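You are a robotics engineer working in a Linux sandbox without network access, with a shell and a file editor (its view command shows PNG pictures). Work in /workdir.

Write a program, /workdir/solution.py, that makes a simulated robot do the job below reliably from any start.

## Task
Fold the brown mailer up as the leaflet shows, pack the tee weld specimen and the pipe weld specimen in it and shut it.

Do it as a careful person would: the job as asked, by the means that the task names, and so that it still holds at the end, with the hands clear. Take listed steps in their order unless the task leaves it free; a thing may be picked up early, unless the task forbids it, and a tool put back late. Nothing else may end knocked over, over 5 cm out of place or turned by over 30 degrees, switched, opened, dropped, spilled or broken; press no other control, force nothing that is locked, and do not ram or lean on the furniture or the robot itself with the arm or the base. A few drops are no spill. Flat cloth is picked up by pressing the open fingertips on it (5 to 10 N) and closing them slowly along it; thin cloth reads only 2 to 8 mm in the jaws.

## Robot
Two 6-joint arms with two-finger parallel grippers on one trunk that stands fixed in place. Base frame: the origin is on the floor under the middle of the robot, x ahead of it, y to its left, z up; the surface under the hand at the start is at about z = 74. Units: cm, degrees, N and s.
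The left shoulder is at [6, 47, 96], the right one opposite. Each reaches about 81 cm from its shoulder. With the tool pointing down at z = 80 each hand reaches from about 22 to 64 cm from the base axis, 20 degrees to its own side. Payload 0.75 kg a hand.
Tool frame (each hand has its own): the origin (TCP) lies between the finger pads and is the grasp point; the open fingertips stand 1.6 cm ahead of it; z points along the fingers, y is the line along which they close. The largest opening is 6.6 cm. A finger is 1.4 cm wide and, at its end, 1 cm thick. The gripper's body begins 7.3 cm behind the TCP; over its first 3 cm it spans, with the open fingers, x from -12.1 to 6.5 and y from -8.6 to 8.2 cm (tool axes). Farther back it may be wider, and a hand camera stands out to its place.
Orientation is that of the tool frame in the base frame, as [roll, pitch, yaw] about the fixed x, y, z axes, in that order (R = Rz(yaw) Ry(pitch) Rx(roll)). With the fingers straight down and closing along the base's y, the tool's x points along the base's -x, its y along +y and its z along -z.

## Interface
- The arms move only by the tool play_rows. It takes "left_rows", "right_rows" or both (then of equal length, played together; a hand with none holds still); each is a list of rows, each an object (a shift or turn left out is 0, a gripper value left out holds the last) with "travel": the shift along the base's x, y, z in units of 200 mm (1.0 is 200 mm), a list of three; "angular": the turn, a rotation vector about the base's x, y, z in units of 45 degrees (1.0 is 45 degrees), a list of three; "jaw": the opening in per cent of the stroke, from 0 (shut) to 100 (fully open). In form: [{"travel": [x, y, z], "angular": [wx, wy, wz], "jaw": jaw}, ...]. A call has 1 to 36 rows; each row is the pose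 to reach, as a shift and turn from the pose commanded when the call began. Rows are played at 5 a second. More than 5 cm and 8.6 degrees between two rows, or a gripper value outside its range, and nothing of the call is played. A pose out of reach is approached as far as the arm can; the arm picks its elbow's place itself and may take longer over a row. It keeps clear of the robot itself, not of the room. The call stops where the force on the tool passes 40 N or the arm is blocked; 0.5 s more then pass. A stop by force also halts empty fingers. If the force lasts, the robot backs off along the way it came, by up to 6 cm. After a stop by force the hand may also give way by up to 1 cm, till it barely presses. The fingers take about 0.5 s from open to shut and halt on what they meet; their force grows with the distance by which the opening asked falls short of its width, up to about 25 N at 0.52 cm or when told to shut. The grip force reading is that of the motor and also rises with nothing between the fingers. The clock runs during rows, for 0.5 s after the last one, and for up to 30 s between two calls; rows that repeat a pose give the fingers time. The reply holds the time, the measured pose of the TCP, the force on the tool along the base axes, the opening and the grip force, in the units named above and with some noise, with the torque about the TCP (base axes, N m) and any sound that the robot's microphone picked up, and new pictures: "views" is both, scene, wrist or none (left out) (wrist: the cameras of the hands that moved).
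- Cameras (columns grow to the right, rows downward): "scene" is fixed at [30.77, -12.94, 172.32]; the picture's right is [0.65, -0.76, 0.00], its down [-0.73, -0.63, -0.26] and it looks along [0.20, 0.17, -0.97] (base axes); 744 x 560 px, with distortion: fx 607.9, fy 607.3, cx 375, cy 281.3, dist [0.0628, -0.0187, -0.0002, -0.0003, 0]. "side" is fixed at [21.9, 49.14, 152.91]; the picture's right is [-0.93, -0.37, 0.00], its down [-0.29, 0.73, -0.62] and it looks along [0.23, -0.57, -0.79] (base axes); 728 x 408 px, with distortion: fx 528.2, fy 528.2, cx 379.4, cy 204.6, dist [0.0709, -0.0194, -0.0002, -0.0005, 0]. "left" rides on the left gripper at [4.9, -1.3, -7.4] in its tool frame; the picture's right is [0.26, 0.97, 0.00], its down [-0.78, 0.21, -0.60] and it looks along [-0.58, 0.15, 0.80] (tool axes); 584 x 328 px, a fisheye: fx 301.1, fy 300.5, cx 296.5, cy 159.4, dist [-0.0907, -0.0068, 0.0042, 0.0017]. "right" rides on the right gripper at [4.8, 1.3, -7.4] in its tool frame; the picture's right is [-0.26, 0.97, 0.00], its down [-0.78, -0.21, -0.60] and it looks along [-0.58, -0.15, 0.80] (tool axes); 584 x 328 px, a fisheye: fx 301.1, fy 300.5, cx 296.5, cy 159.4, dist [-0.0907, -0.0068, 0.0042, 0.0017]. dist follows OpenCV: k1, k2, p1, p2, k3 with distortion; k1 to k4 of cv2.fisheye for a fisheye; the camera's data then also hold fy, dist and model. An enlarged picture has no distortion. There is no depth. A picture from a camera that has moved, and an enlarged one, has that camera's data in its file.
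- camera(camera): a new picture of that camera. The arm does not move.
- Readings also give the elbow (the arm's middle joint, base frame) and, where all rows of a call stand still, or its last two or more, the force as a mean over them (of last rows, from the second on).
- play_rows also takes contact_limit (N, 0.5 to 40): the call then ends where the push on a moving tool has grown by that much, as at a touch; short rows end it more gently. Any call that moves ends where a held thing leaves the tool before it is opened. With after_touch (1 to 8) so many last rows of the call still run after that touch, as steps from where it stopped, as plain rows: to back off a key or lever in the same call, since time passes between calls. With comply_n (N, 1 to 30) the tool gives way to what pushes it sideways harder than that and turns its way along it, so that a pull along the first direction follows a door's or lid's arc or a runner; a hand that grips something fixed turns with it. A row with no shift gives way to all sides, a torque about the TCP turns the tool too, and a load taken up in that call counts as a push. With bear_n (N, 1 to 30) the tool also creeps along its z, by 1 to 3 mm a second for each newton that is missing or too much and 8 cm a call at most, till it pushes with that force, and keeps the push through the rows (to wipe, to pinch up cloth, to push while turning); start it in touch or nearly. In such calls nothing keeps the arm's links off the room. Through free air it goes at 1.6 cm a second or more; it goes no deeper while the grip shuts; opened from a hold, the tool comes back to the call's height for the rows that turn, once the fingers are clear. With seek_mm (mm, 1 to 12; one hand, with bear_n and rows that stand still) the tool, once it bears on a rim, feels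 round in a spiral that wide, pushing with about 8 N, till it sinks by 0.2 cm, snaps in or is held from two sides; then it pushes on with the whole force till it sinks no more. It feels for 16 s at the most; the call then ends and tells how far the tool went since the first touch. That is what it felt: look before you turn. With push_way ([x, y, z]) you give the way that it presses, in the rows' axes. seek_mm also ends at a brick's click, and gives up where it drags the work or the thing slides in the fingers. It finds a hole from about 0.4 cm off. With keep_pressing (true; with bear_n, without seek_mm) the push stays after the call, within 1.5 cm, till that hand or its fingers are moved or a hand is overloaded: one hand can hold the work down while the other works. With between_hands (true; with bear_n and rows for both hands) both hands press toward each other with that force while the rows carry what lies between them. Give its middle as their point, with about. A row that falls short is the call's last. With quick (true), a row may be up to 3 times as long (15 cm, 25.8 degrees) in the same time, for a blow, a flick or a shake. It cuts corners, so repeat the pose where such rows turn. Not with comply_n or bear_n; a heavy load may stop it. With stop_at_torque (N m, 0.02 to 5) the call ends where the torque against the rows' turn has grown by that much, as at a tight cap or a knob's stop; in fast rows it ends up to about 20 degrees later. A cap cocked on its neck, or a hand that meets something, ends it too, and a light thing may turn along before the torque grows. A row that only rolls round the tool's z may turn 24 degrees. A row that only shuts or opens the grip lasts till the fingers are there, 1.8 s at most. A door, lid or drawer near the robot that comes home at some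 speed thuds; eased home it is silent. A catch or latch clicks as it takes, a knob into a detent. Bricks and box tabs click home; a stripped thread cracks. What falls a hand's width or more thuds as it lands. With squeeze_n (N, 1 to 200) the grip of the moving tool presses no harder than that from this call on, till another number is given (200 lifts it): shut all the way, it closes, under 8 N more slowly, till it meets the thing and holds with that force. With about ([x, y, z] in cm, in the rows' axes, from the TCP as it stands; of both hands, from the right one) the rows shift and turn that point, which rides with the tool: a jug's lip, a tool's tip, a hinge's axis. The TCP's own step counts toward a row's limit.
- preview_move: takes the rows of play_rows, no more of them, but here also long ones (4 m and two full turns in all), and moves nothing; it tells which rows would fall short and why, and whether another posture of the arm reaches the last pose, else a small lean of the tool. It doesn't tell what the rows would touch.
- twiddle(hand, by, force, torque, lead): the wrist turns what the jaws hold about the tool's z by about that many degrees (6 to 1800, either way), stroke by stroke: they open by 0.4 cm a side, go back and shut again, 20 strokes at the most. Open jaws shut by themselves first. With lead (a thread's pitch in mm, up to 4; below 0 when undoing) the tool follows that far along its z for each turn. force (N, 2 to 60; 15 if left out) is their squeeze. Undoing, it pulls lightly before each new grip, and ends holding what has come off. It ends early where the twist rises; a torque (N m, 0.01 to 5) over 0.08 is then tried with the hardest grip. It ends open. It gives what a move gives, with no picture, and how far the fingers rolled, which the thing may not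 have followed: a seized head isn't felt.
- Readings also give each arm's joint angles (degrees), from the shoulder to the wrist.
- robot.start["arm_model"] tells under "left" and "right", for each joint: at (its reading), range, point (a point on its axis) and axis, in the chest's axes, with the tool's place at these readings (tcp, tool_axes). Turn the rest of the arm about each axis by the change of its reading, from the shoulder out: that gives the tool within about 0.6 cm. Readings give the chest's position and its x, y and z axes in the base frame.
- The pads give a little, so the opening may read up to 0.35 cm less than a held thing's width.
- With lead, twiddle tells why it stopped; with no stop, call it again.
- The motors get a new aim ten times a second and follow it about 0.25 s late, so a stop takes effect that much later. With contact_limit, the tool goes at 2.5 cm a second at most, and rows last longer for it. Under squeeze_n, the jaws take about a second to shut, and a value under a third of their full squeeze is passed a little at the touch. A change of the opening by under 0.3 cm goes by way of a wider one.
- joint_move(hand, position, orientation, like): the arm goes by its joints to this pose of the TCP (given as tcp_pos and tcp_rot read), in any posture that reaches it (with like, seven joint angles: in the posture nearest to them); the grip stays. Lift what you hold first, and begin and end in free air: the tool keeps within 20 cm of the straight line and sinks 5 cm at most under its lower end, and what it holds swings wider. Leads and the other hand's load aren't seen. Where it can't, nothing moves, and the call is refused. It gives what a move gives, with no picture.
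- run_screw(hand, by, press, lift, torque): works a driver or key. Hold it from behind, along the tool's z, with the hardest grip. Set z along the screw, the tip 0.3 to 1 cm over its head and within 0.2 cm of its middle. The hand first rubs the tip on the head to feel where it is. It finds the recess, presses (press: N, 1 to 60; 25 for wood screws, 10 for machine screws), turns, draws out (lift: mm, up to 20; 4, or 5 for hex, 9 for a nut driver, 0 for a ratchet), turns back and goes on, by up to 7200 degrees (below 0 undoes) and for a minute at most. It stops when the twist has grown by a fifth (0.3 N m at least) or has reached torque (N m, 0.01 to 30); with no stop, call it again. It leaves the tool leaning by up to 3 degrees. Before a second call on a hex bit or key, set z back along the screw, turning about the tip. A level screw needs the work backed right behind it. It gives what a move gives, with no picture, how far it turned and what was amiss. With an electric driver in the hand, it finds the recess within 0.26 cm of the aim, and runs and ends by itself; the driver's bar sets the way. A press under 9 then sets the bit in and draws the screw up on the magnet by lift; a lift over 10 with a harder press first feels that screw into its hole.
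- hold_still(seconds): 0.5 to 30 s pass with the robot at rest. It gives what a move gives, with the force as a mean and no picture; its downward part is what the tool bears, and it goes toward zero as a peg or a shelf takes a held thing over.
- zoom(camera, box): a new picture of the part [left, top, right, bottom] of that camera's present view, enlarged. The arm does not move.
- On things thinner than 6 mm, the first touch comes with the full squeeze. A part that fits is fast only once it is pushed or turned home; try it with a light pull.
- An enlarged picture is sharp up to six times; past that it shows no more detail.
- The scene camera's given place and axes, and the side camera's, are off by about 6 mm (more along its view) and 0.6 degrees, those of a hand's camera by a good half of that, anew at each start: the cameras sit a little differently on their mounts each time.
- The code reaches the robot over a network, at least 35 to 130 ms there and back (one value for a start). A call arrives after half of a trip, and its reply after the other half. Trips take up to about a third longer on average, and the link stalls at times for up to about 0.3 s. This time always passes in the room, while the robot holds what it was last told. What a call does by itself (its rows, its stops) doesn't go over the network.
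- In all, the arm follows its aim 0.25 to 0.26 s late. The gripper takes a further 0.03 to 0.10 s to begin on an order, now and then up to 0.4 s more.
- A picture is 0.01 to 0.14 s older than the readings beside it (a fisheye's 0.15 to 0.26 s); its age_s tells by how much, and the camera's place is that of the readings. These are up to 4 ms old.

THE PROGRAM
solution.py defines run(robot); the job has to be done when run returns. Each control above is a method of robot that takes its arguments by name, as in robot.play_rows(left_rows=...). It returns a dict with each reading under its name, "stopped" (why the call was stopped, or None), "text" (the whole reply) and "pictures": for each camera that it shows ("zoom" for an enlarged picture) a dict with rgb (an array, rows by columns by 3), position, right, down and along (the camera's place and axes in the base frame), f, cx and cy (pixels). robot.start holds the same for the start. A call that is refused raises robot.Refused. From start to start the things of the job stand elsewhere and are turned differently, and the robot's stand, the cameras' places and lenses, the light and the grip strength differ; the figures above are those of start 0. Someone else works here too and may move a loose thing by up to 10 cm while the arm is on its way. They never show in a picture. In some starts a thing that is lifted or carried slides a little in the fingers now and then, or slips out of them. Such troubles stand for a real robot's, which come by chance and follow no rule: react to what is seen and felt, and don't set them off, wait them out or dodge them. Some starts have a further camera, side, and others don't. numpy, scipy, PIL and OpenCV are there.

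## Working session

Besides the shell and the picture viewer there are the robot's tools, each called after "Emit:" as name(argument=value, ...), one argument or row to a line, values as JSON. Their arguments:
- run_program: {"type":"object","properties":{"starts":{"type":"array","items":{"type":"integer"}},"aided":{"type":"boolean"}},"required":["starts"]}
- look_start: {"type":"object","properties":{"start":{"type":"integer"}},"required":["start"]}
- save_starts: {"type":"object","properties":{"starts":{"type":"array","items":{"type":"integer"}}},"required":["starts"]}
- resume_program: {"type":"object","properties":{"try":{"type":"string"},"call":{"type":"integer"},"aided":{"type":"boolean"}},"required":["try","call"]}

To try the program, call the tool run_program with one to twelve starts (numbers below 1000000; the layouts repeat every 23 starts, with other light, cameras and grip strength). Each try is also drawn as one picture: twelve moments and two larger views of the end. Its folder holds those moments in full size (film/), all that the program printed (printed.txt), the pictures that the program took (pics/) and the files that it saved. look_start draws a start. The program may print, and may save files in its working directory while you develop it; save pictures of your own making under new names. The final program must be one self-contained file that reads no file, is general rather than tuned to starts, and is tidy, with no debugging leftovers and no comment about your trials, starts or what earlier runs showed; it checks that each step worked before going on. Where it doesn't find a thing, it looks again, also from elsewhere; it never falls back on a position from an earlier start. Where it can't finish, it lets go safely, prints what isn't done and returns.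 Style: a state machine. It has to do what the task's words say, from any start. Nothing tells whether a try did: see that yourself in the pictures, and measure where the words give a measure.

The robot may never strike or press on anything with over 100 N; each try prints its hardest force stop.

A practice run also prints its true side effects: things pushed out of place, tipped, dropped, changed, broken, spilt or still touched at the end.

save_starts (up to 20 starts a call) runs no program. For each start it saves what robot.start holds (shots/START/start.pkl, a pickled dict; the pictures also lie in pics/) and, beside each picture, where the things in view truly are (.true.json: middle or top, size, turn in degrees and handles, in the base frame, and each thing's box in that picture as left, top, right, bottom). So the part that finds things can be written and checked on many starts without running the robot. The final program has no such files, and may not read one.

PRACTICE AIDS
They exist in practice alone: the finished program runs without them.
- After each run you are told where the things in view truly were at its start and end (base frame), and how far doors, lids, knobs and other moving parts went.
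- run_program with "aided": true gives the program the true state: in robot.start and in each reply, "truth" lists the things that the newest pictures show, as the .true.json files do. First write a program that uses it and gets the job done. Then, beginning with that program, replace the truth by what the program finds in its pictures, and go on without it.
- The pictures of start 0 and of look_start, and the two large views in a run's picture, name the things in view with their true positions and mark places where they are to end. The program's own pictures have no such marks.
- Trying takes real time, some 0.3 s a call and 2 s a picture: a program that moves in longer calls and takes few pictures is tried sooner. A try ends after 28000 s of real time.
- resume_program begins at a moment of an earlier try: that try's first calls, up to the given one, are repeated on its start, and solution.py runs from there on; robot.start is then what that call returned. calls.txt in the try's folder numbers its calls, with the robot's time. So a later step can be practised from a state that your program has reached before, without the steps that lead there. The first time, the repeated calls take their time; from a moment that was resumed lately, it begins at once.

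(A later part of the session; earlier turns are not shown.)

Emit:
run_program(
  starts=[1036,1037,1038,1039,1040,1041,1042,1043,1044,1045,1046,1047],
)

```text
start 1036: the program ran to its end; ended at 1130 s after 518 calls; force stops 0; side effects: none; picture: runs/097_start1036/film.png
truly, at the start (base frame, cm): brown mailer middle [26.6, -9.0, 74.1], turned -60.0 degrees; tee weld specimen middle [42.5, -25.8, 74.8], turned -11.0 degrees; brown mailer inside top [26.9, -8.8, 74.3], turned -60.0 degrees; pipe weld specimen middle [40.9, 13.0, 74.8], turned -50.0 degrees; brown mailer right inner wall middle [36.1, -25.3, 74.1], turned to -0.0 degrees (shut 90.0, open 0.0); brown mailer right wall top middle [34.4, -22.5, 74.1], turned to -0.0 degrees (shut 90.0, open 0.0); brown mailer left back ear middle [27.8, 4.7, 74.1], turned to 0.0 degrees (shut 90.0, open 0.0); brown mailer left lid wing middle [35.2, 8.0, 74.1], turned to 0.0 degrees (shut 90.0, open 0.0); brown mailer left outer wall middle [20.4, 1.6, 74.1], turned to -0.0 degrees (shut 90.0, open 0.0); brown mailer back wall middle [33.6, -4.9, 74.1], turned to -0.0 degrees (shut 90.0, open 0.0); brown mailer right outer wall middle [32.8, -19.7, 74.1], turned to -0.0 degrees (shut 90.0, open 0.0); brown mailer left wall top middle [18.7, 4.4, 74.1], turned to -0.0 degrees (shut 90.0, open 0.0); brown mailer left inner wall middle [17.1, 7.2, 74.1], turned to -0.0 degrees (shut 90.0, open 0.0); brown mailer lid middle [40.4, -0.9, 74.1], turned to -0.0 degrees (shut 90.0, open 0.0); brown mailer right front ear middle [25.4, -22.8, 74.1], turned to -0.0 degrees (shut 90.0, open 0.0); monitor power key middle [39.3, -74.4, 102.2], slid to -0.0 (shut 0.0, open 0.2)
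truly, at the end (base frame, cm): brown mailer middle [37.4, -0.2, 74.1], turned -89.0 degrees; brown mailer inside top [37.8, -0.1, 74.3], turned -89.0 degrees; pipe weld specimen middle [36.0, 2.8, 75.1], turned -69.0 degrees; brown mailer left wall top middle [37.2, 8.9, 80.1], turned to 81.9 degrees (shut 90.0, open 0.0); brown mailer right wall top middle [37.6, -9.2, 80.1], turned to 82.4 degrees (shut 90.0, open 0.0); brown mailer left outer wall middle [37.2, 9.2, 77.1], turned to 89.6 degrees (shut 90.0, open 0.0); brown mailer left inner wall middle [37.2, 8.5, 77.3], turned to 97.3 degrees (shut 90.0, open 0.0); brown mailer left lid wing middle [37.4, 8.0, 77.7], turned to 92.1 degrees (shut 90.0, open 0.0); brown mailer right front ear middle [34.7, -9.2, 77.0], turned to 89.4 degrees (shut 90.0, open 0.0); brown mailer right outer wall middle [37.6, -9.5, 77.1], turned to 89.6 degrees (shut 90.0, open 0.0); brown mailer right inner wall middle [37.6, -8.8, 77.3], turned to 96.9 degrees (shut 90.0, open 0.0); brown mailer right lid wing middle [37.7, -7.9, 77.7], turned to 101.2 degrees (shut 90.0, open 0.0); brown mailer left back ear middle [40.1, 8.9, 76.9], turned to 89.5 degrees (shut 90.0, open 0.0); brown mailer right back ear middle [40.4, -9.1, 76.9], turned to 89.5 degrees (shut 90.0, open 0.0); brown mailer lid middle [37.5, -0.2, 79.8], turned to 91.5 degrees (shut 90.0, open 0.0); brown mailer front wall middle [32.2, -0.3, 77.1], turned to 89.3 degrees (shut 90.0, open 0.0)
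truly, parts that move: brown mailer right inner wall turns from 90 (shut) to 0 (open) degrees: -0 at the start, -0 to 109.6 on the way, 96.9 at the end; brown mailer right wall top turns from 90 (shut) to 0 (open) degrees: -0 at the start, -0.7 to 99.4 on the way, 82.4 at the end; brown mailer left back ear turns from 90 (shut) to 0 (open) degrees: 0 at the start, -36.3 to 144.5 on the way, 89.5 at the end; brown mailer left lid wing turns from 90 (shut) to 0 (open) degrees: 0 at the start, 0 to 155.9 on the way, 92.1 at the end; brown mailer left outer wall turns from 90 (shut) to 0 (open) degrees: -0 at the start, -0 to 90.3 on the way, 89.6 at the end; brown mailer back wall turns from 90 (shut) to 0 (open) degrees: -0 at the start, -0 to 149.9 on the way, 91.2 at the end; brown mailer right outer wall turns from 90 (shut) to 0 (open) degrees: -0 at the start, -0.1 to 90.3 on the way, 89.6 at the end; brown mailer left wall top turns from 90 (shut) to 0 (open) degrees: -0 at the start, -0 to 99.1 on the way, 81.9 at the end

start 1037: the program ran to its end; ended at 1076 s after 501 calls; force stops 0; side effects: none; picture: runs/097_start1037/film.png
truly, at the start (base frame, cm): brown mailer middle [29.4, -6.2, 74.1], turned -89.0 degrees; tee weld specimen middle [41.7, -25.7, 74.8], turned 108.0 degrees; brown mailer inside top [29.8, -6.2, 74.3], turned -89.0 degrees; pipe weld specimen middle [51.2, 15.7, 74.8], turned -28.0 degrees; brown mailer right back ear middle [37.4, -17.3, 74.1], turned to 0.0 degrees (shut 90.0, open 0.0); brown mailer right lid wing middle [45.5, -16.4, 74.1], turned to 0.0 degrees (shut 90.0, open 0.0); brown mailer right wall top middle [29.5, -21.8, 74.1], turned to -0.0 degrees (shut 90.0, open 0.0); brown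 mailer right inner wall middle [29.6, -25.0, 74.1], turned to -0.0 degrees (shut 90.0, open 0.0); brown mailer right outer wall middle [29.5, -18.5, 74.1], turned to -0.0 degrees (shut 90.0, open 0.0); brown mailer back wall middle [37.5, -6.1, 74.1], turned to -0.0 degrees (shut 90.0, open 0.0); brown mailer lid middle [45.4, -6.0, 74.1], turned to -0.0 degrees (shut 90.0, open 0.0); brown mailer right front ear middle [21.5, -17.5, 74.1], turned to -0.0 degrees (shut 90.0, open 0.0); brown mailer left outer wall middle [29.3, 6.1, 74.1], turned to -0.0 degrees (shut 90.0, open 0.0); brown mailer tuck flap middle [53.0, -6.0, 74.1], turned to -0.0 degrees (shut 90.0, open 0.0); brown mailer left wall top middle [29.2, 9.4, 74.1], turned to -0.0 degrees (shut 90.0, open 0.0); brown mailer left inner wall middle [29.2, 12.6, 74.1], turned to -0.0 degrees (shut 90.0, open 0.0)
truly, at the end (base frame, cm): brown mailer middle [36.8, -0.2, 74.1], turned -88.0 degrees; tee weld specimen middle [36.7, -3.5, 75.1], turned 1.0 degrees; brown mailer inside top [37.2, -0.2, 74.3], turned -88.0 degrees; pipe weld specimen middle [35.6, 3.0, 75.1], turned -43.0 degrees; brown mailer left wall top middle [36.5, 8.8, 80.1], turned to 87.0 degrees (shut 90.0, open 0.0); brown mailer right wall top middle [37.1, -9.2, 80.1], turned to 81.2 degrees (shut 90.0, open 0.0); brown mailer left front ear middle [33.6, 8.7, 77.0], turned to 89.4 degrees (shut 90.0, open 0.0); brown mailer left outer wall middle [36.5, 9.1, 77.1], turned to 89.5 degrees (shut 90.0, open 0.0); brown mailer left inner wall middle [36.5, 8.4, 77.2], turned to 92.3 degrees (shut 90.0, open 0.0); brown mailer left lid wing middle [36.7, 7.8, 77.7], turned to 94.6 degrees (shut 90.0, open 0.0); brown mailer right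 front ear middle [34.2, -9.3, 77.0], turned to 89.4 degrees (shut 90.0, open 0.0); brown mailer right outer wall middle [37.1, -9.6, 77.1], turned to 89.6 degrees (shut 90.0, open 0.0); brown mailer right lid wing middle [37.2, -8.4, 77.7], turned to 89.0 degrees (shut 90.0, open 0.0); brown mailer right inner wall middle [37.1, -8.8, 77.3], turned to 98.0 degrees (shut 90.0, open 0.0); brown mailer left back ear middle [39.3, 8.9, 76.9], turned to 89.5 degrees (shut 90.0, open 0.0); brown mailer right back ear middle [40.0, -9.1, 76.9], turned to 89.5 degrees (shut 90.0, open 0.0)
truly, parts that move: brown mailer right back ear turns from 90 (shut) to 0 (open) degrees: 0 at the start, -28.9 to 147 on the way, 89.5 at the end; brown mailer right lid wing turns from 90 (shut) to 0 (open) degrees: 0 at the start, -15.3 to 150.2 on the way, 89 at the end; brown mailer right wall top turns from 90 (shut) to 0 (open) degrees: -0 at the start, -0 to 98.2 on the way, 81.2 at the end; brown mailer right inner wall turns from 90 (shut) to 0 (open) degrees: -0 at the start, -0 to 109.6 on the way, 98 at the end; brown mailer right outer wall turns from 90 (shut) to 0 (open) degrees: -0 at the start, -0.1 to 90.3 on the way, 89.6 at the end; brown mailer back wall turns from 90 (shut) to 0 (open) degrees: -0 at the start, -0 to 148.5 on the way, 91.1 at the end; brown mailer lid turns from 90 (shut) to 0 (open) degrees: -0 at the start, -0.6 to 91.5 on the way, 91.5 at the end; brown mailer right front ear turns from 90 (shut) to 0 (open) degrees: -0 at the start, -49.3 to 144.7 on the way, 89.4 at the end

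start 1038: the program ran to its end; ended at 1134 s after 534 calls; force stops 0; side effects: none; picture: runs/097_start1038/film.png
truly, at the start (base frame, cm): brown mailer middle [29.4, -3.3, 74.1], turned -72.0 degrees; tee weld specimen middle [44.4, -31.8, 74.8], turned 138.0 degrees; brown mailer inside top [29.8, -3.2, 74.3], turned -72.0 degrees; pipe weld specimen middle [51.6, 13.6, 74.8], turned 30.0 degrees; brown mailer right inner wall middle [35.2, -21.2, 74.1], turned to -0.0 degrees (shut 90.0, open 0.0); brown mailer right wall top middle [34.2, -18.1, 74.1], turned to -0.0 degrees (shut 90.0, open 0.0); brown mailer right outer wall middle [33.2, -15.0, 74.1], turned to -0.0 degrees (shut 90.0, open 0.0); brown mailer right front ear middle [25.3, -16.4, 74.1], turned to -0.0 degrees (shut 90.0, open 0.0); brown mailer right back ear middle [40.5, -11.6, 74.1], turned to 0.0 degrees (shut 90.0, open 0.0); brown mailer right lid wing middle [47.9, -8.2, 74.1], turned to 0.0 degrees (shut 90.0, open 0.0); brown mailer front wall middle [21.8, -5.8, 74.1], turned to 0.0 degrees (shut 90.0, open 0.0); brown mailer back wall middle [37.2, -0.8, 74.1], turned to -0.0 degrees (shut 90.0, open 0.0); brown mailer left outer wall middle [25.7, 8.4, 74.1], turned to -0.0 degrees (shut 90.0, open 0.0); brown mailer left wall top middle [24.7, 11.5, 74.1], turned to -0.0 degrees (shut 90.0, open 0.0); brown mailer left back ear middle [33.6, 9.8, 74.1], turned to 0.0 degrees (shut 90.0, open 0.0); brown mailer left inner wall middle [23.7, 14.6, 74.1], turned to -0.0 degrees (shut 90.0, open 0.0)
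truly, at the end (base frame, cm): brown mailer middle [36.2, 0.4, 74.1], turned -89.0 degrees; tee weld specimen middle [35.7, -2.9, 75.1], turned 0.0 degrees; brown mailer inside top [36.6, 0.4, 74.3], turned -89.0 degrees; pipe weld specimen middle [35.4, 3.6, 75.1], turned 15.0 degrees; brown mailer left wall top middle [36.0, 9.4, 80.1], turned to 82.0 degrees (shut 90.0, open 0.0); brown mailer right wall top middle [36.3, -8.6, 80.1], turned to 80.6 degrees (shut 90.0, open 0.0); brown mailer left front ear middle [33.1, 9.4, 77.0], turned to 89.4 degrees (shut 90.0, open 0.0); brown mailer left outer wall middle [36.0, 9.8, 77.1], turned to 89.6 degrees (shut 90.0, open 0.0); brown mailer left inner wall middle [36.0, 9.1, 77.3], turned to 97.2 degrees (shut 90.0, open 0.0); brown mailer left lid wing middle [36.2, 8.4, 77.7], turned to 95.2 degrees (shut 90.0, open 0.0); brown mailer right front ear middle [33.3, -8.6, 77.0], turned to 89.4 degrees (shut 90.0, open 0.0); brown mailer left back ear middle [38.9, 9.5, 76.9], turned to 89.5 degrees (shut 90.0, open 0.0); brown mailer right outer wall middle [36.3, -8.9, 77.1], turned to 89.6 degrees (shut 90.0, open 0.0); brown mailer right inner wall middle [36.3, -8.2, 77.3], turned to 98.6 degrees (shut 90.0, open 0.0); brown mailer right lid wing middle [36.4, -7.8, 77.7], turned to 89.0 degrees (shut 90.0, open 0.0); brown mailer right back ear middle [39.1, -8.6, 76.9], turned to 89.5 degrees (shut 90.0, open 0.0)
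truly, parts that move: brown mailer right inner wall turns from 90 (shut) to 0 (open) degrees: -0 at the start, -0 to 109.7 on the way, 98.6 at the end; brown mailer right wall top turns from 90 (shut) to 0 (open) degrees: -0 at the start, -0 to 97.9 on the way, 80.6 at the end; brown mailer right outer wall turns from 90 (shut) to 0 (open) degrees: -0 at the start, -0.1 to 90.2 on the way, 89.6 at the end; brown mailer right front ear turns from 90 (shut) to 0 (open) degrees: -0 at the start, -47.6 to 144.5 on the way, 89.4 at the end; brown mailer right back ear turns from 90 (shut) to 0 (open) degrees: 0 at the start, -27.9 to 147.8 on the way, 89.5 at the end; brown mailer right lid wing turns from 90 (shut) to 0 (open) degrees: 0 at the start, -16.9 to 148.8 on the way, 89 at the end; brown mailer front wall turns from 90 (shut) to 0 (open) degrees: 0 at the start, 0 to 153.4 on the way, 89.1 at the end; brown mailer back wall turns from 90 (shut) to 0 (open) degrees: -0 at the start, -0 to 148.3 on the way, 91.1 at the end

start 1039: the program ran to its end; ended at 1000 s after 455 calls; force stops 0; side effects: none; picture: runs/097_start1039/film.png
truly, at the start (base frame, cm): brown mailer middle [33.4, -2.2, 74.1], turned -75.0 degrees; tee weld specimen middle [51.6, -22.1, 74.8], turned 96.0 degrees; brown mailer inside top [33.7, -2.1, 74.3], turned -75.0 degrees; pipe weld specimen middle [53.9, 25.4, 74.8], turned 24.0 degrees; brown mailer left inner wall middle [28.6, 16.0, 74.1], turned to -0.0 degrees (shut 90.0, open 0.0); brown mailer left wall top middle [29.4, 12.9, 74.1], turned to -0.0 degrees (shut 90.0, open 0.0); brown mailer left outer wall middle [30.2, 9.7, 74.1], turned to -0.0 degrees (shut 90.0, open 0.0); brown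 mailer left back ear middle [38.2, 10.7, 74.1], turned to 0.0 degrees (shut 90.0, open 0.0); brown mailer right front ear middle [28.5, -15.0, 74.1], turned to -0.0 degrees (shut 90.0, open 0.0); brown mailer right outer wall middle [36.5, -14.1, 74.1], turned to -0.0 degrees (shut 90.0, open 0.0); brown mailer right wall top middle [37.3, -17.2, 74.1], turned to -0.0 degrees (shut 90.0, open 0.0); brown mailer right inner wall middle [38.1, -20.3, 74.1], turned to -0.0 degrees (shut 90.0, open 0.0); brown mailer left front ear middle [22.8, 6.7, 74.1], turned to -0.0 degrees (shut 90.0, open 0.0); brown mailer front wall middle [25.5, -4.2, 74.1], turned to 0.0 degrees (shut 90.0, open 0.0); brown mailer left lid wing middle [46.3, 11.9, 74.1], turned to 0.0 degrees (shut 90.0, open 0.0); brown mailer right back ear middle [43.9, -11.0, 74.1], turned to 0.0 degrees (shut 90.0, open 0.0)
truly, at the end (base frame, cm): brown mailer middle [36.4, 0.1, 74.1], turned -91.0 degrees; tee weld specimen middle [36.2, -3.3, 75.1], turned -3.0 degrees; brown mailer inside top [36.8, 0.1, 74.3], turned -91.0 degrees; pipe weld specimen middle [35.5, 3.1, 75.1], turned 8.0 degrees; brown mailer left wall top middle [36.6, 9.1, 80.1], turned to 83.8 degrees (shut 90.0, open 0.0); brown mailer right wall top middle [36.2, -8.9, 80.1], turned to 82.4 degrees (shut 90.0, open 0.0); brown mailer left front ear middle [33.6, 9.2, 77.0], turned to 89.4 degrees (shut 90.0, open 0.0); brown mailer left outer wall middle [36.6, 9.4, 77.1], turned to 89.6 degrees (shut 90.0, open 0.0); brown mailer right front ear middle [33.2, -8.9, 77.0], turned to 89.4 degrees (shut 90.0, open 0.0); brown mailer left inner wall middle [36.6, 8.7, 77.3], turned to 95.4 degrees (shut 90.0, open 0.0); brown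 mailer right outer wall middle [36.1, -9.3, 77.1], turned to 89.6 degrees (shut 90.0, open 0.0); brown mailer left lid wing middle [36.7, 8.0, 77.7], turned to 96.2 degrees (shut 90.0, open 0.0); brown mailer right lid wing middle [36.3, -8.2, 77.7], turned to 89.0 degrees (shut 90.0, open 0.0); brown mailer right inner wall middle [36.2, -8.6, 77.3], turned to 96.8 degrees (shut 90.0, open 0.0); brown mailer left back ear middle [39.4, 9.0, 76.9], turned to 89.5 degrees (shut 90.0, open 0.0); brown mailer right back ear middle [39.0, -9.0, 76.9], turned to 89.5 degrees (shut 90.0, open 0.0)
truly, parts that move: brown mailer left inner wall turns from 90 (shut) to 0 (open) degrees: -0 at the start, -0 to 109.8 on the way, 95.4 at the end; brown mailer left wall top turns from 90 (shut) to 0 (open) degrees: -0 at the start, -0.5 to 99.2 on the way, 83.8 at the end; brown mailer left outer wall turns from 90 (shut) to 0 (open) degrees: -0 at the start, -0.1 to 90.4 on the way, 89.6 at the end; brown mailer left back ear turns from 90 (shut) to 0 (open) degrees: 0 at the start, -27.2 to 146.4 on the way, 89.5 at the end; brown mailer right front ear turns from 90 (shut) to 0 (open) degrees: -0 at the start, -47.4 to 150 on the way, 89.4 at the end; brown mailer right outer wall turns from 90 (shut) to 0 (open) degrees: -0 at the start, -0.1 to 90.4 on the way, 89.6 at the end; brown mailer right wall top turns from 90 (shut) to 0 (open) degrees: -0 at the start, -0 to 99.2 on the way, 82.4 at the end; brown mailer right inner wall turns from 90 (shut) to 0 (open) degrees: -0 at the start, -0 to 110.2 on the way, 96.8 at the end

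start 1040: the program ran to its end; ended at 1110 s after 523 calls; force stops 0; side effects: none; picture: runs/097_start1040/film.png
truly, at the start (base frame, cm): brown mailer middle [39.0, -1.8, 74.1], turned -52.0 degrees; tee weld specimen middle [63.0, -19.3, 74.8], turned -164.0 degrees; brown mailer inside top [39.3, -1.6, 74.3], turned -52.0 degrees; pipe weld specimen middle [54.4, 22.1, 74.8], turned 105.0 degrees; monitor power key middle [54.2, -69.4, 102.2], slid to -0.0 (shut 0.0, open 0.2); brown mailer left back ear middle [38.2, 11.9, 74.1], turned to 0.0 degrees (shut 90.0, open 0.0); brown mailer left lid wing middle [45.1, 16.3, 74.1], turned to 0.0 degrees (shut 90.0, open 0.0); brown mailer left wall top middle [29.3, 10.4, 74.1], turned to -0.0 degrees (shut 90.0, open 0.0); brown mailer left inner wall middle [27.3, 12.9, 74.1], turned to -0.0 degrees (shut 90.0, open 0.0); brown mailer left outer wall middle [31.3, 7.8, 74.1], turned to -0.0 degrees (shut 90.0, open 0.0); brown mailer back wall middle [45.3, 3.2, 74.1], turned to -0.0 degrees (shut 90.0, open 0.0); brown mailer lid middle [51.5, 8.2, 74.1], turned to -0.0 degrees (shut 90.0, open 0.0); teaching monitor middle [37.7, -96.5, 121.9], turned to 0.0 degrees (shut -8.0, open 3.0); brown mailer left front ear middle [25.8, 2.0, 74.1], turned to -0.0 degrees (shut 90.0, open 0.0); brown mailer tuck flap middle [57.5, 12.9, 74.1], turned to -0.0 degrees (shut 90.0, open 0.0); screen lift column middle [46.3, -99.7, 93.3], slid to -0.0 (shut -5.0, open 15.0)
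truly, at the end (base frame, cm): brown mailer middle [37.5, 0.4, 74.1], turned -89.0 degrees; tee weld specimen middle [36.7, -3.1, 75.1], turned 3.0 degrees; brown mailer inside top [37.9, 0.4, 74.3], turned -89.0 degrees; pipe weld specimen middle [36.6, 3.8, 75.1], turned 92.0 degrees; brown mailer left wall top middle [37.3, 9.4, 80.1], turned to 81.8 degrees (shut 90.0, open 0.0); brown mailer right wall top middle [37.7, -8.7, 80.1], turned to 85.1 degrees (shut 90.0, open 0.0); brown mailer left front ear middle [34.3, 9.3, 77.0], turned to 89.4 degrees (shut 90.0, open 0.0); brown mailer left outer wall middle [37.3, 9.7, 77.1], turned to 89.6 degrees (shut 90.0, open 0.0); brown mailer left inner wall middle [37.3, 9.0, 77.3], turned to 97.5 degrees (shut 90.0, open 0.0); brown mailer right front ear middle [34.8, -8.7, 77.0], turned to 89.4 degrees (shut 90.0, open 0.0); brown mailer left lid wing middle [37.4, 8.2, 77.7], turned to 99.0 degrees (shut 90.0, open 0.0); brown mailer right outer wall middle [37.7, -9.0, 77.1], turned to 89.5 degrees (shut 90.0, open 0.0); brown mailer right inner wall middle [37.7, -8.3, 77.2], turned to 94.2 degrees (shut 90.0, open 0.0); brown mailer right lid wing middle [37.8, -7.6, 77.7], turned to 96.7 degrees (shut 90.0, open 0.0); brown mailer left back ear middle [40.1, 9.4, 76.9], turned to 89.5 degrees (shut 90.0, open 0.0); brown mailer right back ear middle [40.5, -8.6, 76.9], turned to 89.5 degrees (shut 90.0, open 0.0)
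truly, parts that move: monitor power key slides from 0 (shut) to 2 (open) mm: -0 at the start, -0 to -0 on the way, -0 at the end; brown mailer left back ear turns from 90 (shut) to 0 (open) degrees: 0 at the start, -30.7 to 147.8 on the way, 89.5 at the end; brown mailer left lid wing turns from 90 (shut) to 0 (open) degrees: 0 at the start, 0 to 167.4 on the way, 99 at the end; brown mailer left wall top turns from 90 (shut) to 0 (open) degrees: -0 at the start, -0.8 to 98.5 on the way, 81.8 at the end; brown mailer left inner wall turns from 90 (shut) to 0 (open) degrees: -0 at the start, -0 to 109.7 on the way, 97.5 at the end; brown mailer left outer wall turns from 90 (shut) to 0 (open) degrees: -0 at the start, -0.1 to 90.4 on the way, 89.6 at the end; brown mailer back wall turns from 90 (shut) to 0 (open) degrees: -0 at the start, -0 to 148.9 on the way, 91.1 at the end; brown mailer lid turns from 90 (shut) to 0 (open) degrees: -0 at the start, -0.4 to 91.5 on the way, 91.5 at the end

start 1041: the program ran to its end; ended at 1099 s after 509 calls; force stops 0; side effects: none; picture: runs/097_start1041/film.png
truly, at the start (base frame, cm): brown mailer middle [35.2, -5.2, 74.1], turned -116.0 degrees; tee weld specimen middle [37.4, -36.9, 74.8], turned 137.0 degrees; brown mailer inside top [35.6, -5.4, 74.3], turned -116.0 degrees; pipe weld specimen middle [59.8, 18.1, 74.8], turned 57.0 degrees; brown mailer right back ear middle [37.3, -18.8, 74.1], turned to 0.0 degrees (shut 90.0, open 0.0); brown mailer right wall top middle [28.3, -19.1, 74.1], turned to -0.0 degrees (shut 90.0, open 0.0); brown mailer right inner wall middle [26.8, -22.0, 74.1], turned to 0.0 degrees (shut 90.0, open 0.0); brown mailer right outer wall middle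 [29.7, -16.2, 74.1], turned to -0.0 degrees (shut 90.0, open 0.0); brown mailer right lid wing middle [45.0, -21.6, 74.1], turned to 0.0 degrees (shut 90.0, open 0.0); brown mailer back wall middle [42.5, -8.8, 74.1], turned to -0.0 degrees (shut 90.0, open 0.0); brown mailer right front ear middle [23.1, -11.7, 74.1], turned to -0.0 degrees (shut 90.0, open 0.0); brown mailer lid middle [49.6, -12.3, 74.1], turned to -0.0 degrees (shut 90.0, open 0.0); brown mailer tuck flap middle [56.3, -15.7, 74.1], turned to -0.0 degrees (shut 90.0, open 0.0); brown mailer front wall middle [28.0, -1.6, 74.1], turned to 0.0 degrees (shut 90.0, open 0.0); brown mailer left back ear middle [47.3, 1.3, 74.1], turned to 0.0 degrees (shut 90.0, open 0.0); brown mailer left lid wing middle [54.2, -3.1, 74.1], turned to 0.0 degrees (shut 90.0, open 0.0)
truly, at the end (base frame, cm): brown mailer middle [37.0, 0.8, 74.1], turned -90.0 degrees; tee weld specimen middle [36.4, -2.3, 75.1], turned 0.0 degrees; brown mailer inside top [37.4, 0.8, 74.3], turned -90.0 degrees; pipe weld specimen middle [36.5, 3.9, 75.1], turned 44.0 degrees; brown mailer left wall top middle [36.9, 9.8, 80.1], turned to 85.1 degrees (shut 90.0, open 0.0); brown mailer right wall top middle [37.0, -8.2, 80.1], turned to 82.9 degrees (shut 90.0, open 0.0); brown mailer left front ear middle [34.0, 9.8, 77.0], turned to 89.4 degrees (shut 90.0, open 0.0); brown mailer left outer wall middle [36.9, 10.1, 77.1], turned to 89.5 degrees (shut 90.0, open 0.0); brown mailer left inner wall middle [36.9, 9.4, 77.2], turned to 94.2 degrees (shut 90.0, open 0.0); brown mailer left lid wing middle [37.1, 8.8, 77.7], turned to 95.5 degrees (shut 90.0, open 0.0); brown mailer right front ear middle [34.1, -8.2, 77.0], turned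 to 89.4 degrees (shut 90.0, open 0.0); brown mailer right outer wall middle [37.0, -8.6, 77.1], turned to 89.6 degrees (shut 90.0, open 0.0); brown mailer right lid wing middle [37.2, -7.4, 77.7], turned to 89.1 degrees (shut 90.0, open 0.0); brown mailer right inner wall middle [37.0, -7.9, 77.3], turned to 96.4 degrees (shut 90.0, open 0.0); brown mailer left back ear middle [39.8, 9.8, 76.9], turned to 89.5 degrees (shut 90.0, open 0.0); brown mailer right back ear middle [39.9, -8.2, 76.9], turned to 89.5 degrees (shut 90.0, open 0.0)
truly, parts that move: brown mailer right back ear turns from 90 (shut) to 0 (open) degrees: 0 at the start, -31.6 to 147.7 on the way, 89.5 at the end; brown mailer right wall top turns from 90 (shut) to 0 (open) degrees: -0 at the start, -0 to 98.9 on the way, 82.9 at the end; brown mailer right inner wall turns from 90 (shut) to 0 (open) degrees: 0 at the start, 0 to 110.1 on the way, 96.4 at the end; brown mailer right outer wall turns from 90 (shut) to 0 (open) degrees: -0 at the start, -0.1 to 90.4 on the way, 89.6 at the end; brown mailer right lid wing turns from 90 (shut) to 0 (open) degrees: 0 at the start, -16.1 to 167.1 on the way, 89.1 at the end; brown mailer back wall turns from 90 (shut) to 0 (open) degrees: -0 at the start, -0 to 149.1 on the way, 91 at the end; brown mailer right front ear turns from 90 (shut) to 0 (open) degrees: -0 at the start, -41 to 149 on the way, 89.4 at the end; brown mailer lid turns from 90 (shut) to 0 (open) degrees: -0 at the start, -0.2 to 91.7 on the way, 91.6 at the end

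start 1042: the program ran to its end; ended at 1141 s after 555 calls; force stops 0; side effects: none; picture: runs/097_start1042/film.png
truly, at the start (base frame, cm): brown mailer middle [37.6, -12.5, 74.1], turned -103.0 degrees; tee weld specimen middle [52.3, -32.7, 74.8], turned -21.0 degrees; brown mailer inside top [38.0, -12.6, 74.3], turned -103.0 degrees; pipe weld specimen middle [52.1, 21.7, 74.8], turned -51.0 degrees; brown mailer left front ear middle [32.4, 0.2, 74.1], turned to -0.0 degrees (shut 90.0, open 0.0); brown mailer left wall top middle [41.1, 2.7, 74.1], turned to -0.0 degrees (shut 90.0, open 0.0); brown mailer left inner wall middle [41.8, 5.8, 74.1], turned to -0.0 degrees (shut 90.0, open 0.0); brown mailer left outer wall middle [40.4, -0.5, 74.1], turned to -0.0 degrees (shut 90.0, open 0.0); brown mailer left back ear middle [47.9, -3.3, 74.1], turned to 0.0 degrees (shut 90.0, open 0.0); brown mailer front wall middle [29.8, -10.7, 74.1], turned to 0.0 degrees (shut 90.0, open 0.0); brown mailer right inner wall middle [33.4, -30.8, 74.1], turned to -0.0 degrees (shut 90.0, open 0.0); brown mailer right wall top middle [34.1, -27.7, 74.1], turned to -0.0 degrees (shut 90.0, open 0.0); brown mailer back wall middle [45.5, -14.3, 74.1], turned to -0.0 degrees (shut 90.0, open 0.0); brown mailer right outer wall middle [34.9, -24.5, 74.1], turned to -0.0 degrees (shut 90.0, open 0.0); brown mailer right back ear middle [42.9, -25.2, 74.1], turned to 0.0 degrees (shut 90.0, open 0.0); brown mailer left lid wing middle [55.6, -6.0, 74.1], turned to 0.0 degrees (shut 90.0, open 0.0)
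truly, at the end (base frame, cm): brown mailer middle [38.8, 1.6, 74.1], turned -89.0 degrees; tee weld specimen middle [38.0, -1.5, 75.1], turned -177.0 degrees; brown mailer inside top [39.2, 1.6, 74.3], turned -89.0 degrees; pipe weld specimen middle [37.7, 4.8, 75.1], turned -62.0 degrees; brown mailer left wall top middle [38.7, 10.7, 80.1], turned to 83.4 degrees (shut 90.0, open 0.0); brown mailer right wall top middle [38.9, -7.4, 80.1], turned to 82.8 degrees (shut 90.0, open 0.0); brown mailer left front ear middle [35.7, 10.6, 77.0], turned to 89.4 degrees (shut 90.0, open 0.0); brown mailer left outer wall middle [38.7, 11.0, 77.1], turned to 89.6 degrees (shut 90.0, open 0.0); brown mailer left lid wing middle [38.8, 9.9, 77.7], turned to 89.6 degrees (shut 90.0, open 0.0); brown mailer left inner wall middle [38.7, 10.3, 77.3], turned to 95.8 degrees (shut 90.0, open 0.0); brown mailer right front ear middle [36.0, -7.4, 77.0], turned to 89.4 degrees (shut 90.0, open 0.0); brown mailer right outer wall middle [38.9, -7.7, 77.1], turned to 89.6 degrees (shut 90.0, open 0.0); brown mailer left back ear middle [41.5, 10.7, 76.9], turned to 89.5 degrees (shut 90.0, open 0.0); brown mailer right lid wing middle [39.0, -6.6, 77.7], turned to 89.6 degrees (shut 90.0, open 0.0); brown mailer right inner wall middle [38.9, -7.0, 77.3], turned to 96.5 degrees (shut 90.0, open 0.0); brown mailer right back ear middle [41.8, -7.3, 76.9], turned to 89.5 degrees (shut 90.0, open 0.0)
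truly, parts that move: brown mailer left front ear turns from 90 (shut) to 0 (open) degrees: -0 at the start, -39.9 to 151.9 on the way, 89.4 at the end; brown mailer left wall top turns from 90 (shut) to 0 (open) degrees: -0 at the start, -0.7 to 99 on the way, 83.4 at the end; brown mailer left inner wall turns from 90 (shut) to 0 (open) degrees: -0 at the start, -0 to 104 on the way, 95.8 at the end; brown mailer left outer wall turns from 90 (shut) to 0 (open) degrees: -0 at the start, -0.1 to 90.4 on the way, 89.6 at the end; brown mailer left back ear turns from 90 (shut) to 0 (open) degrees: 0 at the start, -35 to 143 on the way, 89.5 at the end; brown mailer front wall turns from 90 (shut) to 0 (open) degrees: 0 at the start, 0 to 151.3 on the way, 89.1 at the end; brown mailer right inner wall turns from 90 (shut) to 0 (open) degrees: -0 at the start, -0 to 110.8 on the way, 96.5 at the end; brown mailer right wall top turns from 90 (shut) to 0 (open) degrees: -0 at the start, -0 to 98.9 on the way, 82.8 at the end

start 1043: the program ran to its end; ended at 1265 s after 587 calls; force stops 1, the hardest at 40 N; side effects: none; picture: runs/097_start1043/film.png
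truly, at the start (base frame, cm): brown mailer middle [38.0, -0.8, 74.1], turned -160.0 degrees; tee weld specimen middle [40.0, -31.9, 74.8], turned 20.0 degrees; brown mailer inside top [38.1, -1.2, 74.3], turned -160.0 degrees; pipe weld specimen middle [69.5, 18.9, 74.8], turned 9.0 degrees; brown mailer right lid wing middle [33.6, -19.4, 74.1], turned to 0.0 degrees (shut 90.0, open 0.0); brown mailer lid middle [43.4, -15.9, 74.1], turned to -0.0 degrees (shut 90.0, open 0.0); brown mailer tuck flap middle [45.9, -23.1, 74.1], turned to -0.0 degrees (shut 90.0, open 0.0); brown mailer right back ear middle [30.1, -12.1, 74.1], turned to 0.0 degrees (shut 90.0, open 0.0); brown mailer back wall middle [40.7, -8.5, 74.1], turned to -0.0 degrees (shut 90.0, open 0.0); brown mailer left lid wing middle [53.1, -12.5, 74.1], turned to 0.0 degrees (shut 90.0, open 0.0); brown mailer right outer wall middle [26.4, -5.0, 74.1], turned to -0.0 degrees (shut 90.0, open 0.0); brown mailer right wall top middle [23.3, -6.1, 74.1], turned to -0.0 degrees (shut 90.0, open 0.0); brown mailer left back ear middle [51.2, -4.5, 74.1], turned to 0.0 degrees (shut 90.0, open 0.0); brown mailer right inner wall middle [20.3, -7.1, 74.1], turned to -0.0 degrees (shut 90.0, open 0.0); short square tube offcut middle [62.2, 87.7, 106.1], turned 135.0 degrees; long square tube offcut middle [52.3, 97.6, 108.1], turned 120.0 degrees
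truly, at the end (base frame, cm): brown mailer middle [37.7, 0.6, 74.1], turned -88.0 degrees; tee weld specimen middle [37.6, -2.4, 75.1], turned 3.0 degrees; brown mailer inside top [38.1, 0.7, 74.3], turned -88.0 degrees; pipe weld specimen middle [37.0, 4.0, 75.1], turned -4.0 degrees; brown mailer left wall top middle [37.4, 9.7, 80.1], turned to 83.1 degrees (shut 90.0, open 0.0); brown mailer right wall top middle [38.1, -8.4, 80.1], turned to 83.3 degrees (shut 90.0, open 0.0); brown mailer left front ear middle [34.4, 9.5, 77.0], turned to 89.4 degrees (shut 90.0, open 0.0); brown mailer left outer wall middle [37.3, 10.0, 77.1], turned to 89.6 degrees (shut 90.0, open 0.0); brown mailer left inner wall middle [37.4, 9.3, 77.3], turned to 96.2 degrees (shut 90.0, open 0.0); brown mailer left lid wing middle [37.5, 8.7, 77.7], turned to 94.6 degrees (shut 90.0, open 0.0); brown mailer right front ear middle [35.2, -8.5, 77.0], turned to 89.4 degrees (shut 90.0, open 0.0); brown mailer left back ear middle [40.2, 9.8, 76.9], turned to 89.5 degrees (shut 90.0, open 0.0); brown mailer right outer wall middle [38.1, -8.7, 77.1], turned to 89.6 degrees (shut 90.0, open 0.0); brown mailer right inner wall middle [38.1, -8.0, 77.3], turned to 96.0 degrees (shut 90.0, open 0.0); brown mailer right lid wing middle [38.2, -7.4, 77.7], turned to 93.5 degrees (shut 90.0, open 0.0); brown mailer right back ear middle [40.9, -8.2, 76.9], turned to 89.5 degrees (shut 90.0, open 0.0)
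truly, parts that move: brown mailer right lid wing turns from 90 (shut) to 0 (open) degrees: 0 at the start, -17.5 to 158.6 on the way, 93.5 at the end; brown mailer lid turns from 90 (shut) to 0 (open) degrees: -0 at the start, -0.2 to 91.8 on the way, 91.7 at the end; brown mailer tuck flap turns from 90 (shut) to 0 (open) degrees: -0 at the start, -0 to 122.9 on the way, 87.8 at the end; brown mailer right back ear turns from 90 (shut) to 0 (open) degrees: 0 at the start, -27.8 to 148.3 on the way, 89.5 at the end; brown mailer back wall turns from 90 (shut) to 0 (open) degrees: -0 at the start, -0 to 148.2 on the way, 90.9 at the end; brown mailer left lid wing turns from 90 (shut) to 0 (open) degrees: 0 at the start, 0 to 160.4 on the way, 94.6 at the end; brown mailer right outer wall turns from 90 (shut) to 0 (open) degrees: -0 at the start, -0.3 to 90.3 on the way, 89.6 at the end; brown mailer right wall top turns from 90 (shut) to 0 (open) degrees: -0 at the start, -0 to 99 on the way, 83.3 at the end

start 1044: the program ran to its end; ended at 1076 s after 491 calls; force stops 0; side effects: none; picture: runs/097_start1044/film.png
truly, at the start (base frame, cm): brown mailer middle [32.7, -14.4, 74.1], turned -78.0 degrees; tee weld specimen middle [52.4, -40.0, 74.8], turned -166.0 degrees; brown mailer inside top [33.1, -14.3, 74.3], turned -78.0 degrees; pipe weld specimen middle [43.7, 13.5, 74.8], turned -90.0 degrees; brown mailer left inner wall middle [28.9, 4.0, 74.1], turned to -0.0 degrees (shut 90.0, open 0.0); brown mailer left wall top middle [29.6, 0.9, 74.1], turned to -0.0 degrees (shut 90.0, open 0.0); brown mailer left back ear middle [38.2, -1.8, 74.1], turned to 0.0 degrees (shut 90.0, open 0.0); brown mailer left outer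 wall middle [30.2, -2.3, 74.1], turned to -0.0 degrees (shut 90.0, open 0.0); brown mailer left lid wing middle [46.4, -1.0, 74.1], turned to 0.0 degrees (shut 90.0, open 0.0); brown mailer right inner wall middle [36.4, -32.8, 74.1], turned to -0.0 degrees (shut 90.0, open 0.0); brown mailer left front ear middle [22.6, -5.0, 74.1], turned to -0.0 degrees (shut 90.0, open 0.0); brown mailer right wall top middle [35.8, -29.7, 74.1], turned to -0.0 degrees (shut 90.0, open 0.0); brown mailer right outer wall middle [35.1, -26.4, 74.1], turned to -0.0 degrees (shut 90.0, open 0.0); brown mailer right back ear middle [42.7, -23.8, 74.1], turned to 0.0 degrees (shut 90.0, open 0.0); brown mailer back wall middle [40.6, -12.8, 74.1], turned to -0.0 degrees (shut 90.0, open 0.0); brown mailer right front ear middle [27.1, -27.0, 74.1], turned to -0.0 degrees (shut 90.0, open 0.0)
truly, at the end (base frame, cm): brown mailer middle [36.9, 0.5, 74.1], turned -90.0 degrees; tee weld specimen middle [36.4, -2.9, 75.1], turned 2.0 degrees; brown mailer inside top [37.3, 0.5, 74.3], turned -90.0 degrees; pipe weld specimen middle [36.1, 3.8, 75.1], turned -99.0 degrees; brown mailer left wall top middle [37.0, 9.5, 80.1], turned to 82.5 degrees (shut 90.0, open 0.0); brown mailer right wall top middle [36.8, -8.5, 80.1], turned to 82.5 degrees (shut 90.0, open 0.0); brown mailer left front ear middle [34.0, 9.5, 77.0], turned to 89.4 degrees (shut 90.0, open 0.0); brown mailer left outer wall middle [37.0, 9.8, 77.1], turned to 89.6 degrees (shut 90.0, open 0.0); brown mailer left inner wall middle [36.9, 9.1, 77.3], turned to 96.8 degrees (shut 90.0, open 0.0); brown mailer left lid wing middle [37.1, 8.5, 77.7], turned to 94.9 degrees (shut 90.0, open 0.0); brown mailer left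 back ear middle [39.8, 9.5, 76.9], turned to 89.5 degrees (shut 90.0, open 0.0); brown mailer right front ear middle [33.9, -8.5, 77.0], turned to 89.4 degrees (shut 90.0, open 0.0); brown mailer right outer wall middle [36.8, -8.9, 77.1], turned to 89.6 degrees (shut 90.0, open 0.0); brown mailer right lid wing middle [37.0, -7.7, 77.7], turned to 89.1 degrees (shut 90.0, open 0.0); brown mailer right inner wall middle [36.8, -8.1, 77.3], turned to 96.7 degrees (shut 90.0, open 0.0); brown mailer right back ear middle [39.7, -8.5, 76.9], turned to 89.5 degrees (shut 90.0, open 0.0)
truly, parts that move: brown mailer left inner wall turns from 90 (shut) to 0 (open) degrees: -0 at the start, -0 to 110.4 on the way, 96.8 at the end; brown mailer left wall top turns from 90 (shut) to 0 (open) degrees: -0 at the start, -0.7 to 99.2 on the way, 82.5 at the end; brown mailer left back ear turns from 90 (shut) to 0 (open) degrees: 0 at the start, -32 to 147 on the way, 89.5 at the end; brown mailer left outer wall turns from 90 (shut) to 0 (open) degrees: -0 at the start, -0 to 90.4 on the way, 89.6 at the end; brown mailer left lid wing turns from 90 (shut) to 0 (open) degrees: 0 at the start, 0 to 160.7 on the way, 94.9 at the end; brown mailer right inner wall turns from 90 (shut) to 0 (open) degrees: -0 at the start, -0 to 109.5 on the way, 96.7 at the end; brown mailer left front ear turns from 90 (shut) to 0 (open) degrees: -0 at the start, -50.8 to 147.6 on the way, 89.4 at the end; brown mailer right wall top turns from 90 (shut) to 0 (open) degrees: -0 at the start, -0 to 99.1 on the way, 82.5 at the end

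start 1045: the program ran to its end; ended at 1101 s after 509 calls; force stops 0; side effects: none; picture: runs/097_start1045/film.png
truly, at the start (base frame, cm): brown mailer middle [29.5, 7.2, 74.1], turned -91.0 degrees; tee weld specimen middle [39.0, -12.1, 74.8], turned 169.0 degrees; brown mailer inside top [29.9, 7.2, 74.3], turned -91.0 degrees; pipe weld specimen middle [48.9, 44.9, 74.8], turned 128.0 degrees; brown mailer right back ear middle [37.1, -4.3, 74.1], turned to 0.0 degrees (shut 90.0, open 0.0); brown mailer right outer wall middle [29.2, -5.1, 74.1], turned to -0.0 degrees (shut 90.0, open 0.0); brown mailer right wall top middle [29.1, -8.4, 74.1], turned to -0.0 degrees (shut 90.0, open 0.0); brown mailer back wall middle [37.6, 7.0, 74.1], turned to -0.0 degrees (shut 90.0, open 0.0); brown mailer right lid wing middle [45.3, -3.6, 74.1], turned to 0.0 degrees (shut 90.0, open 0.0); brown mailer right inner wall middle [29.0, -11.6, 74.1], turned to -0.0 degrees (shut 90.0, open 0.0); brown mailer lid middle [45.5, 6.8, 74.1], turned to -0.0 degrees (shut 90.0, open 0.0); brown mailer right front ear middle [21.2, -3.9, 74.1], turned to -0.0 degrees (shut 90.0, open 0.0); brown mailer front wall middle [21.4, 7.4, 74.1], turned to 0.0 degrees (shut 90.0, open 0.0); brown mailer left inner wall middle [29.9, 25.9, 74.1], turned to -0.0 degrees (shut 90.0, open 0.0); brown mailer tuck flap middle [53.1, 6.6, 74.1], turned to -0.0 degrees (shut 90.0, open 0.0); brown mailer left wall top middle [29.8, 22.8, 74.1], turned to -0.0 degrees (shut 90.0, open 0.0)
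truly, at the end (base frame, cm): brown mailer middle [37.7, 0.5, 74.1], turned -87.0 degrees; tee weld specimen middle [37.6, -3.0, 75.1], turned 3.0 degrees; brown mailer inside top [38.1, 0.5, 74.3], turned -87.0 degrees; pipe weld specimen middle [36.9, 3.7, 75.1], turned 101.0 degrees; brown mailer left wall top middle [37.2, 9.5, 80.1], turned to 84.9 degrees (shut 90.0, open 0.0); brown mailer right wall top middle [38.2, -8.5, 80.1], turned to 82.4 degrees (shut 90.0, open 0.0); brown mailer left front ear middle [34.3, 9.4, 77.0], turned to 89.4 degrees (shut 90.0, open 0.0); brown mailer left outer wall middle [37.2, 9.9, 77.1], turned to 89.5 degrees (shut 90.0, open 0.0); brown mailer left inner wall middle [37.3, 9.1, 77.2], turned to 94.3 degrees (shut 90.0, open 0.0); brown mailer left lid wing middle [37.4, 8.6, 77.7], turned to 92.8 degrees (shut 90.0, open 0.0); brown mailer right front ear middle [35.3, -8.6, 77.0], turned to 89.4 degrees (shut 90.0, open 0.0); brown mailer left back ear middle [40.1, 9.7, 76.9], turned to 89.5 degrees (shut 90.0, open 0.0); brown mailer right outer wall middle [38.2, -8.8, 77.1], turned to 89.6 degrees (shut 90.0, open 0.0); brown mailer right inner wall middle [38.2, -8.1, 77.3], turned to 96.9 degrees (shut 90.0, open 0.0); brown mailer right lid wing middle [38.3, -7.3, 77.7], turned to 98.5 degrees (shut 90.0, open 0.0); brown mailer right back ear middle [41.1, -8.3, 76.9], turned to 89.5 degrees (shut 90.0, open 0.0)
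truly, parts that move: brown mailer right back ear turns from 90 (shut) to 0 (open) degrees: 0 at the start, -30.5 to 146.2 on the way, 89.5 at the end; brown mailer right outer wall turns from 90 (shut) to 0 (open) degrees: -0 at the start, -0.1 to 90.4 on the way, 89.6 at the end; brown mailer right wall top turns from 90 (shut) to 0 (open) degrees: -0 at the start, -0 to 99.3 on the way, 82.4 at the end; brown mailer back wall turns from 90 (shut) to 0 (open) degrees: -0 at the start, -0 to 148.8 on the way, 91.2 at the end; brown mailer right lid wing turns from 90 (shut) to 0 (open) degrees: 0 at the start, -15.2 to 166.7 on the way, 98.5 at the end; brown mailer right inner wall turns from 90 (shut) to 0 (open) degrees: -0 at the start, -0 to 110.7 on the way, 96.9 at the end; brown mailer lid turns from 90 (shut) to 0 (open) degrees: -0 at the start, -0.7 to 91.5 on the way, 91.4 at the end; brown mailer right front ear turns from 90 (shut) to 0 (open) degrees: -0 at the start, -40.2 to 145 on the way, 89.4 at the end

start 1046: the program ran to its end; ended at 1103 s after 505 calls; force stops 0; side effects: none; picture: runs/097_start1046/film.png
truly, at the start (base frame, cm): brown mailer middle [35.3, -15.4, 74.1], turned -72.0 degrees; tee weld specimen middle [48.9, -28.1, 74.8], turned 68.0 degrees; brown mailer inside top [35.7, -15.3, 74.3], turned -72.0 degrees; pipe weld specimen middle [54.2, 16.6, 74.8], turned -142.0 degrees; brown mailer left inner wall middle [29.5, 2.4, 74.1], turned to -0.0 degrees (shut 90.0, open 0.0); brown mailer left wall top middle [30.5, -0.6, 74.1], turned to -0.0 degrees (shut 90.0, open 0.0); brown mailer left outer wall middle [31.5, -3.7, 74.1], turned to -0.0 degrees (shut 90.0, open 0.0); brown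 mailer left front ear middle [24.3, -7.2, 74.1], turned to -0.0 degrees (shut 90.0, open 0.0); brown mailer right front ear middle [31.3, -28.6, 74.1], turned to -0.0 degrees (shut 90.0, open 0.0); brown mailer left back ear middle [39.4, -2.3, 74.1], turned to 0.0 degrees (shut 90.0, open 0.0); brown mailer right outer wall middle [39.2, -27.1, 74.1], turned to -0.0 degrees (shut 90.0, open 0.0); brown mailer right wall top middle [40.2, -30.2, 74.1], turned to -0.0 degrees (shut 90.0, open 0.0); brown mailer front wall middle [27.7, -17.9, 74.1], turned to 0.0 degrees (shut 90.0, open 0.0); brown mailer right inner wall middle [41.2, -33.3, 74.1], turned to -0.0 degrees (shut 90.0, open 0.0); brown mailer right back ear middle [46.4, -23.6, 74.1], turned to 0.0 degrees (shut 90.0, open 0.0); brown mailer back wall middle [43.1, -12.9, 74.1], turned to -0.0 degrees (shut 90.0, open 0.0)
truly, at the end (base frame, cm): brown mailer middle [38.5, -0.1, 74.1], turned -93.0 degrees; tee weld specimen middle [37.8, -3.2, 75.1], turned -5.0 degrees; brown mailer inside top [38.9, -0.1, 74.3], turned -93.0 degrees; pipe weld specimen middle [37.9, 3.2, 75.1], turned -164.0 degrees; brown mailer left wall top middle [39.0, 8.9, 80.1], turned to 81.9 degrees (shut 90.0, open 0.0); brown mailer right wall top middle [38.0, -9.1, 80.1], turned to 83.4 degrees (shut 90.0, open 0.0); brown mailer left front ear middle [36.1, 9.1, 77.0], turned to 89.4 degrees (shut 90.0, open 0.0); brown mailer left outer wall middle [39.0, 9.3, 77.1], turned to 89.6 degrees (shut 90.0, open 0.0); brown mailer left inner wall middle [39.0, 8.5, 77.3], turned to 97.3 degrees (shut 90.0, open 0.0); brown mailer left lid wing middle [39.1, 8.0, 77.7], turned to 92.2 degrees (shut 90.0, open 0.0);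 brown mailer right outer wall middle [38.0, -9.4, 77.1], turned to 89.6 degrees (shut 90.0, open 0.0); brown mailer right front ear middle [35.1, -8.9, 77.0], turned to 89.4 degrees (shut 90.0, open 0.0); brown mailer left back ear middle [41.8, 8.8, 76.9], turned to 89.5 degrees (shut 90.0, open 0.0); brown mailer right inner wall middle [38.1, -8.7, 77.3], turned to 95.9 degrees (shut 90.0, open 0.0); brown mailer right lid wing middle [38.2, -8.1, 77.7], turned to 96.0 degrees (shut 90.0, open 0.0); brown mailer right back ear middle [40.9, -9.2, 76.9], turned to 89.5 degrees (shut 90.0, open 0.0)
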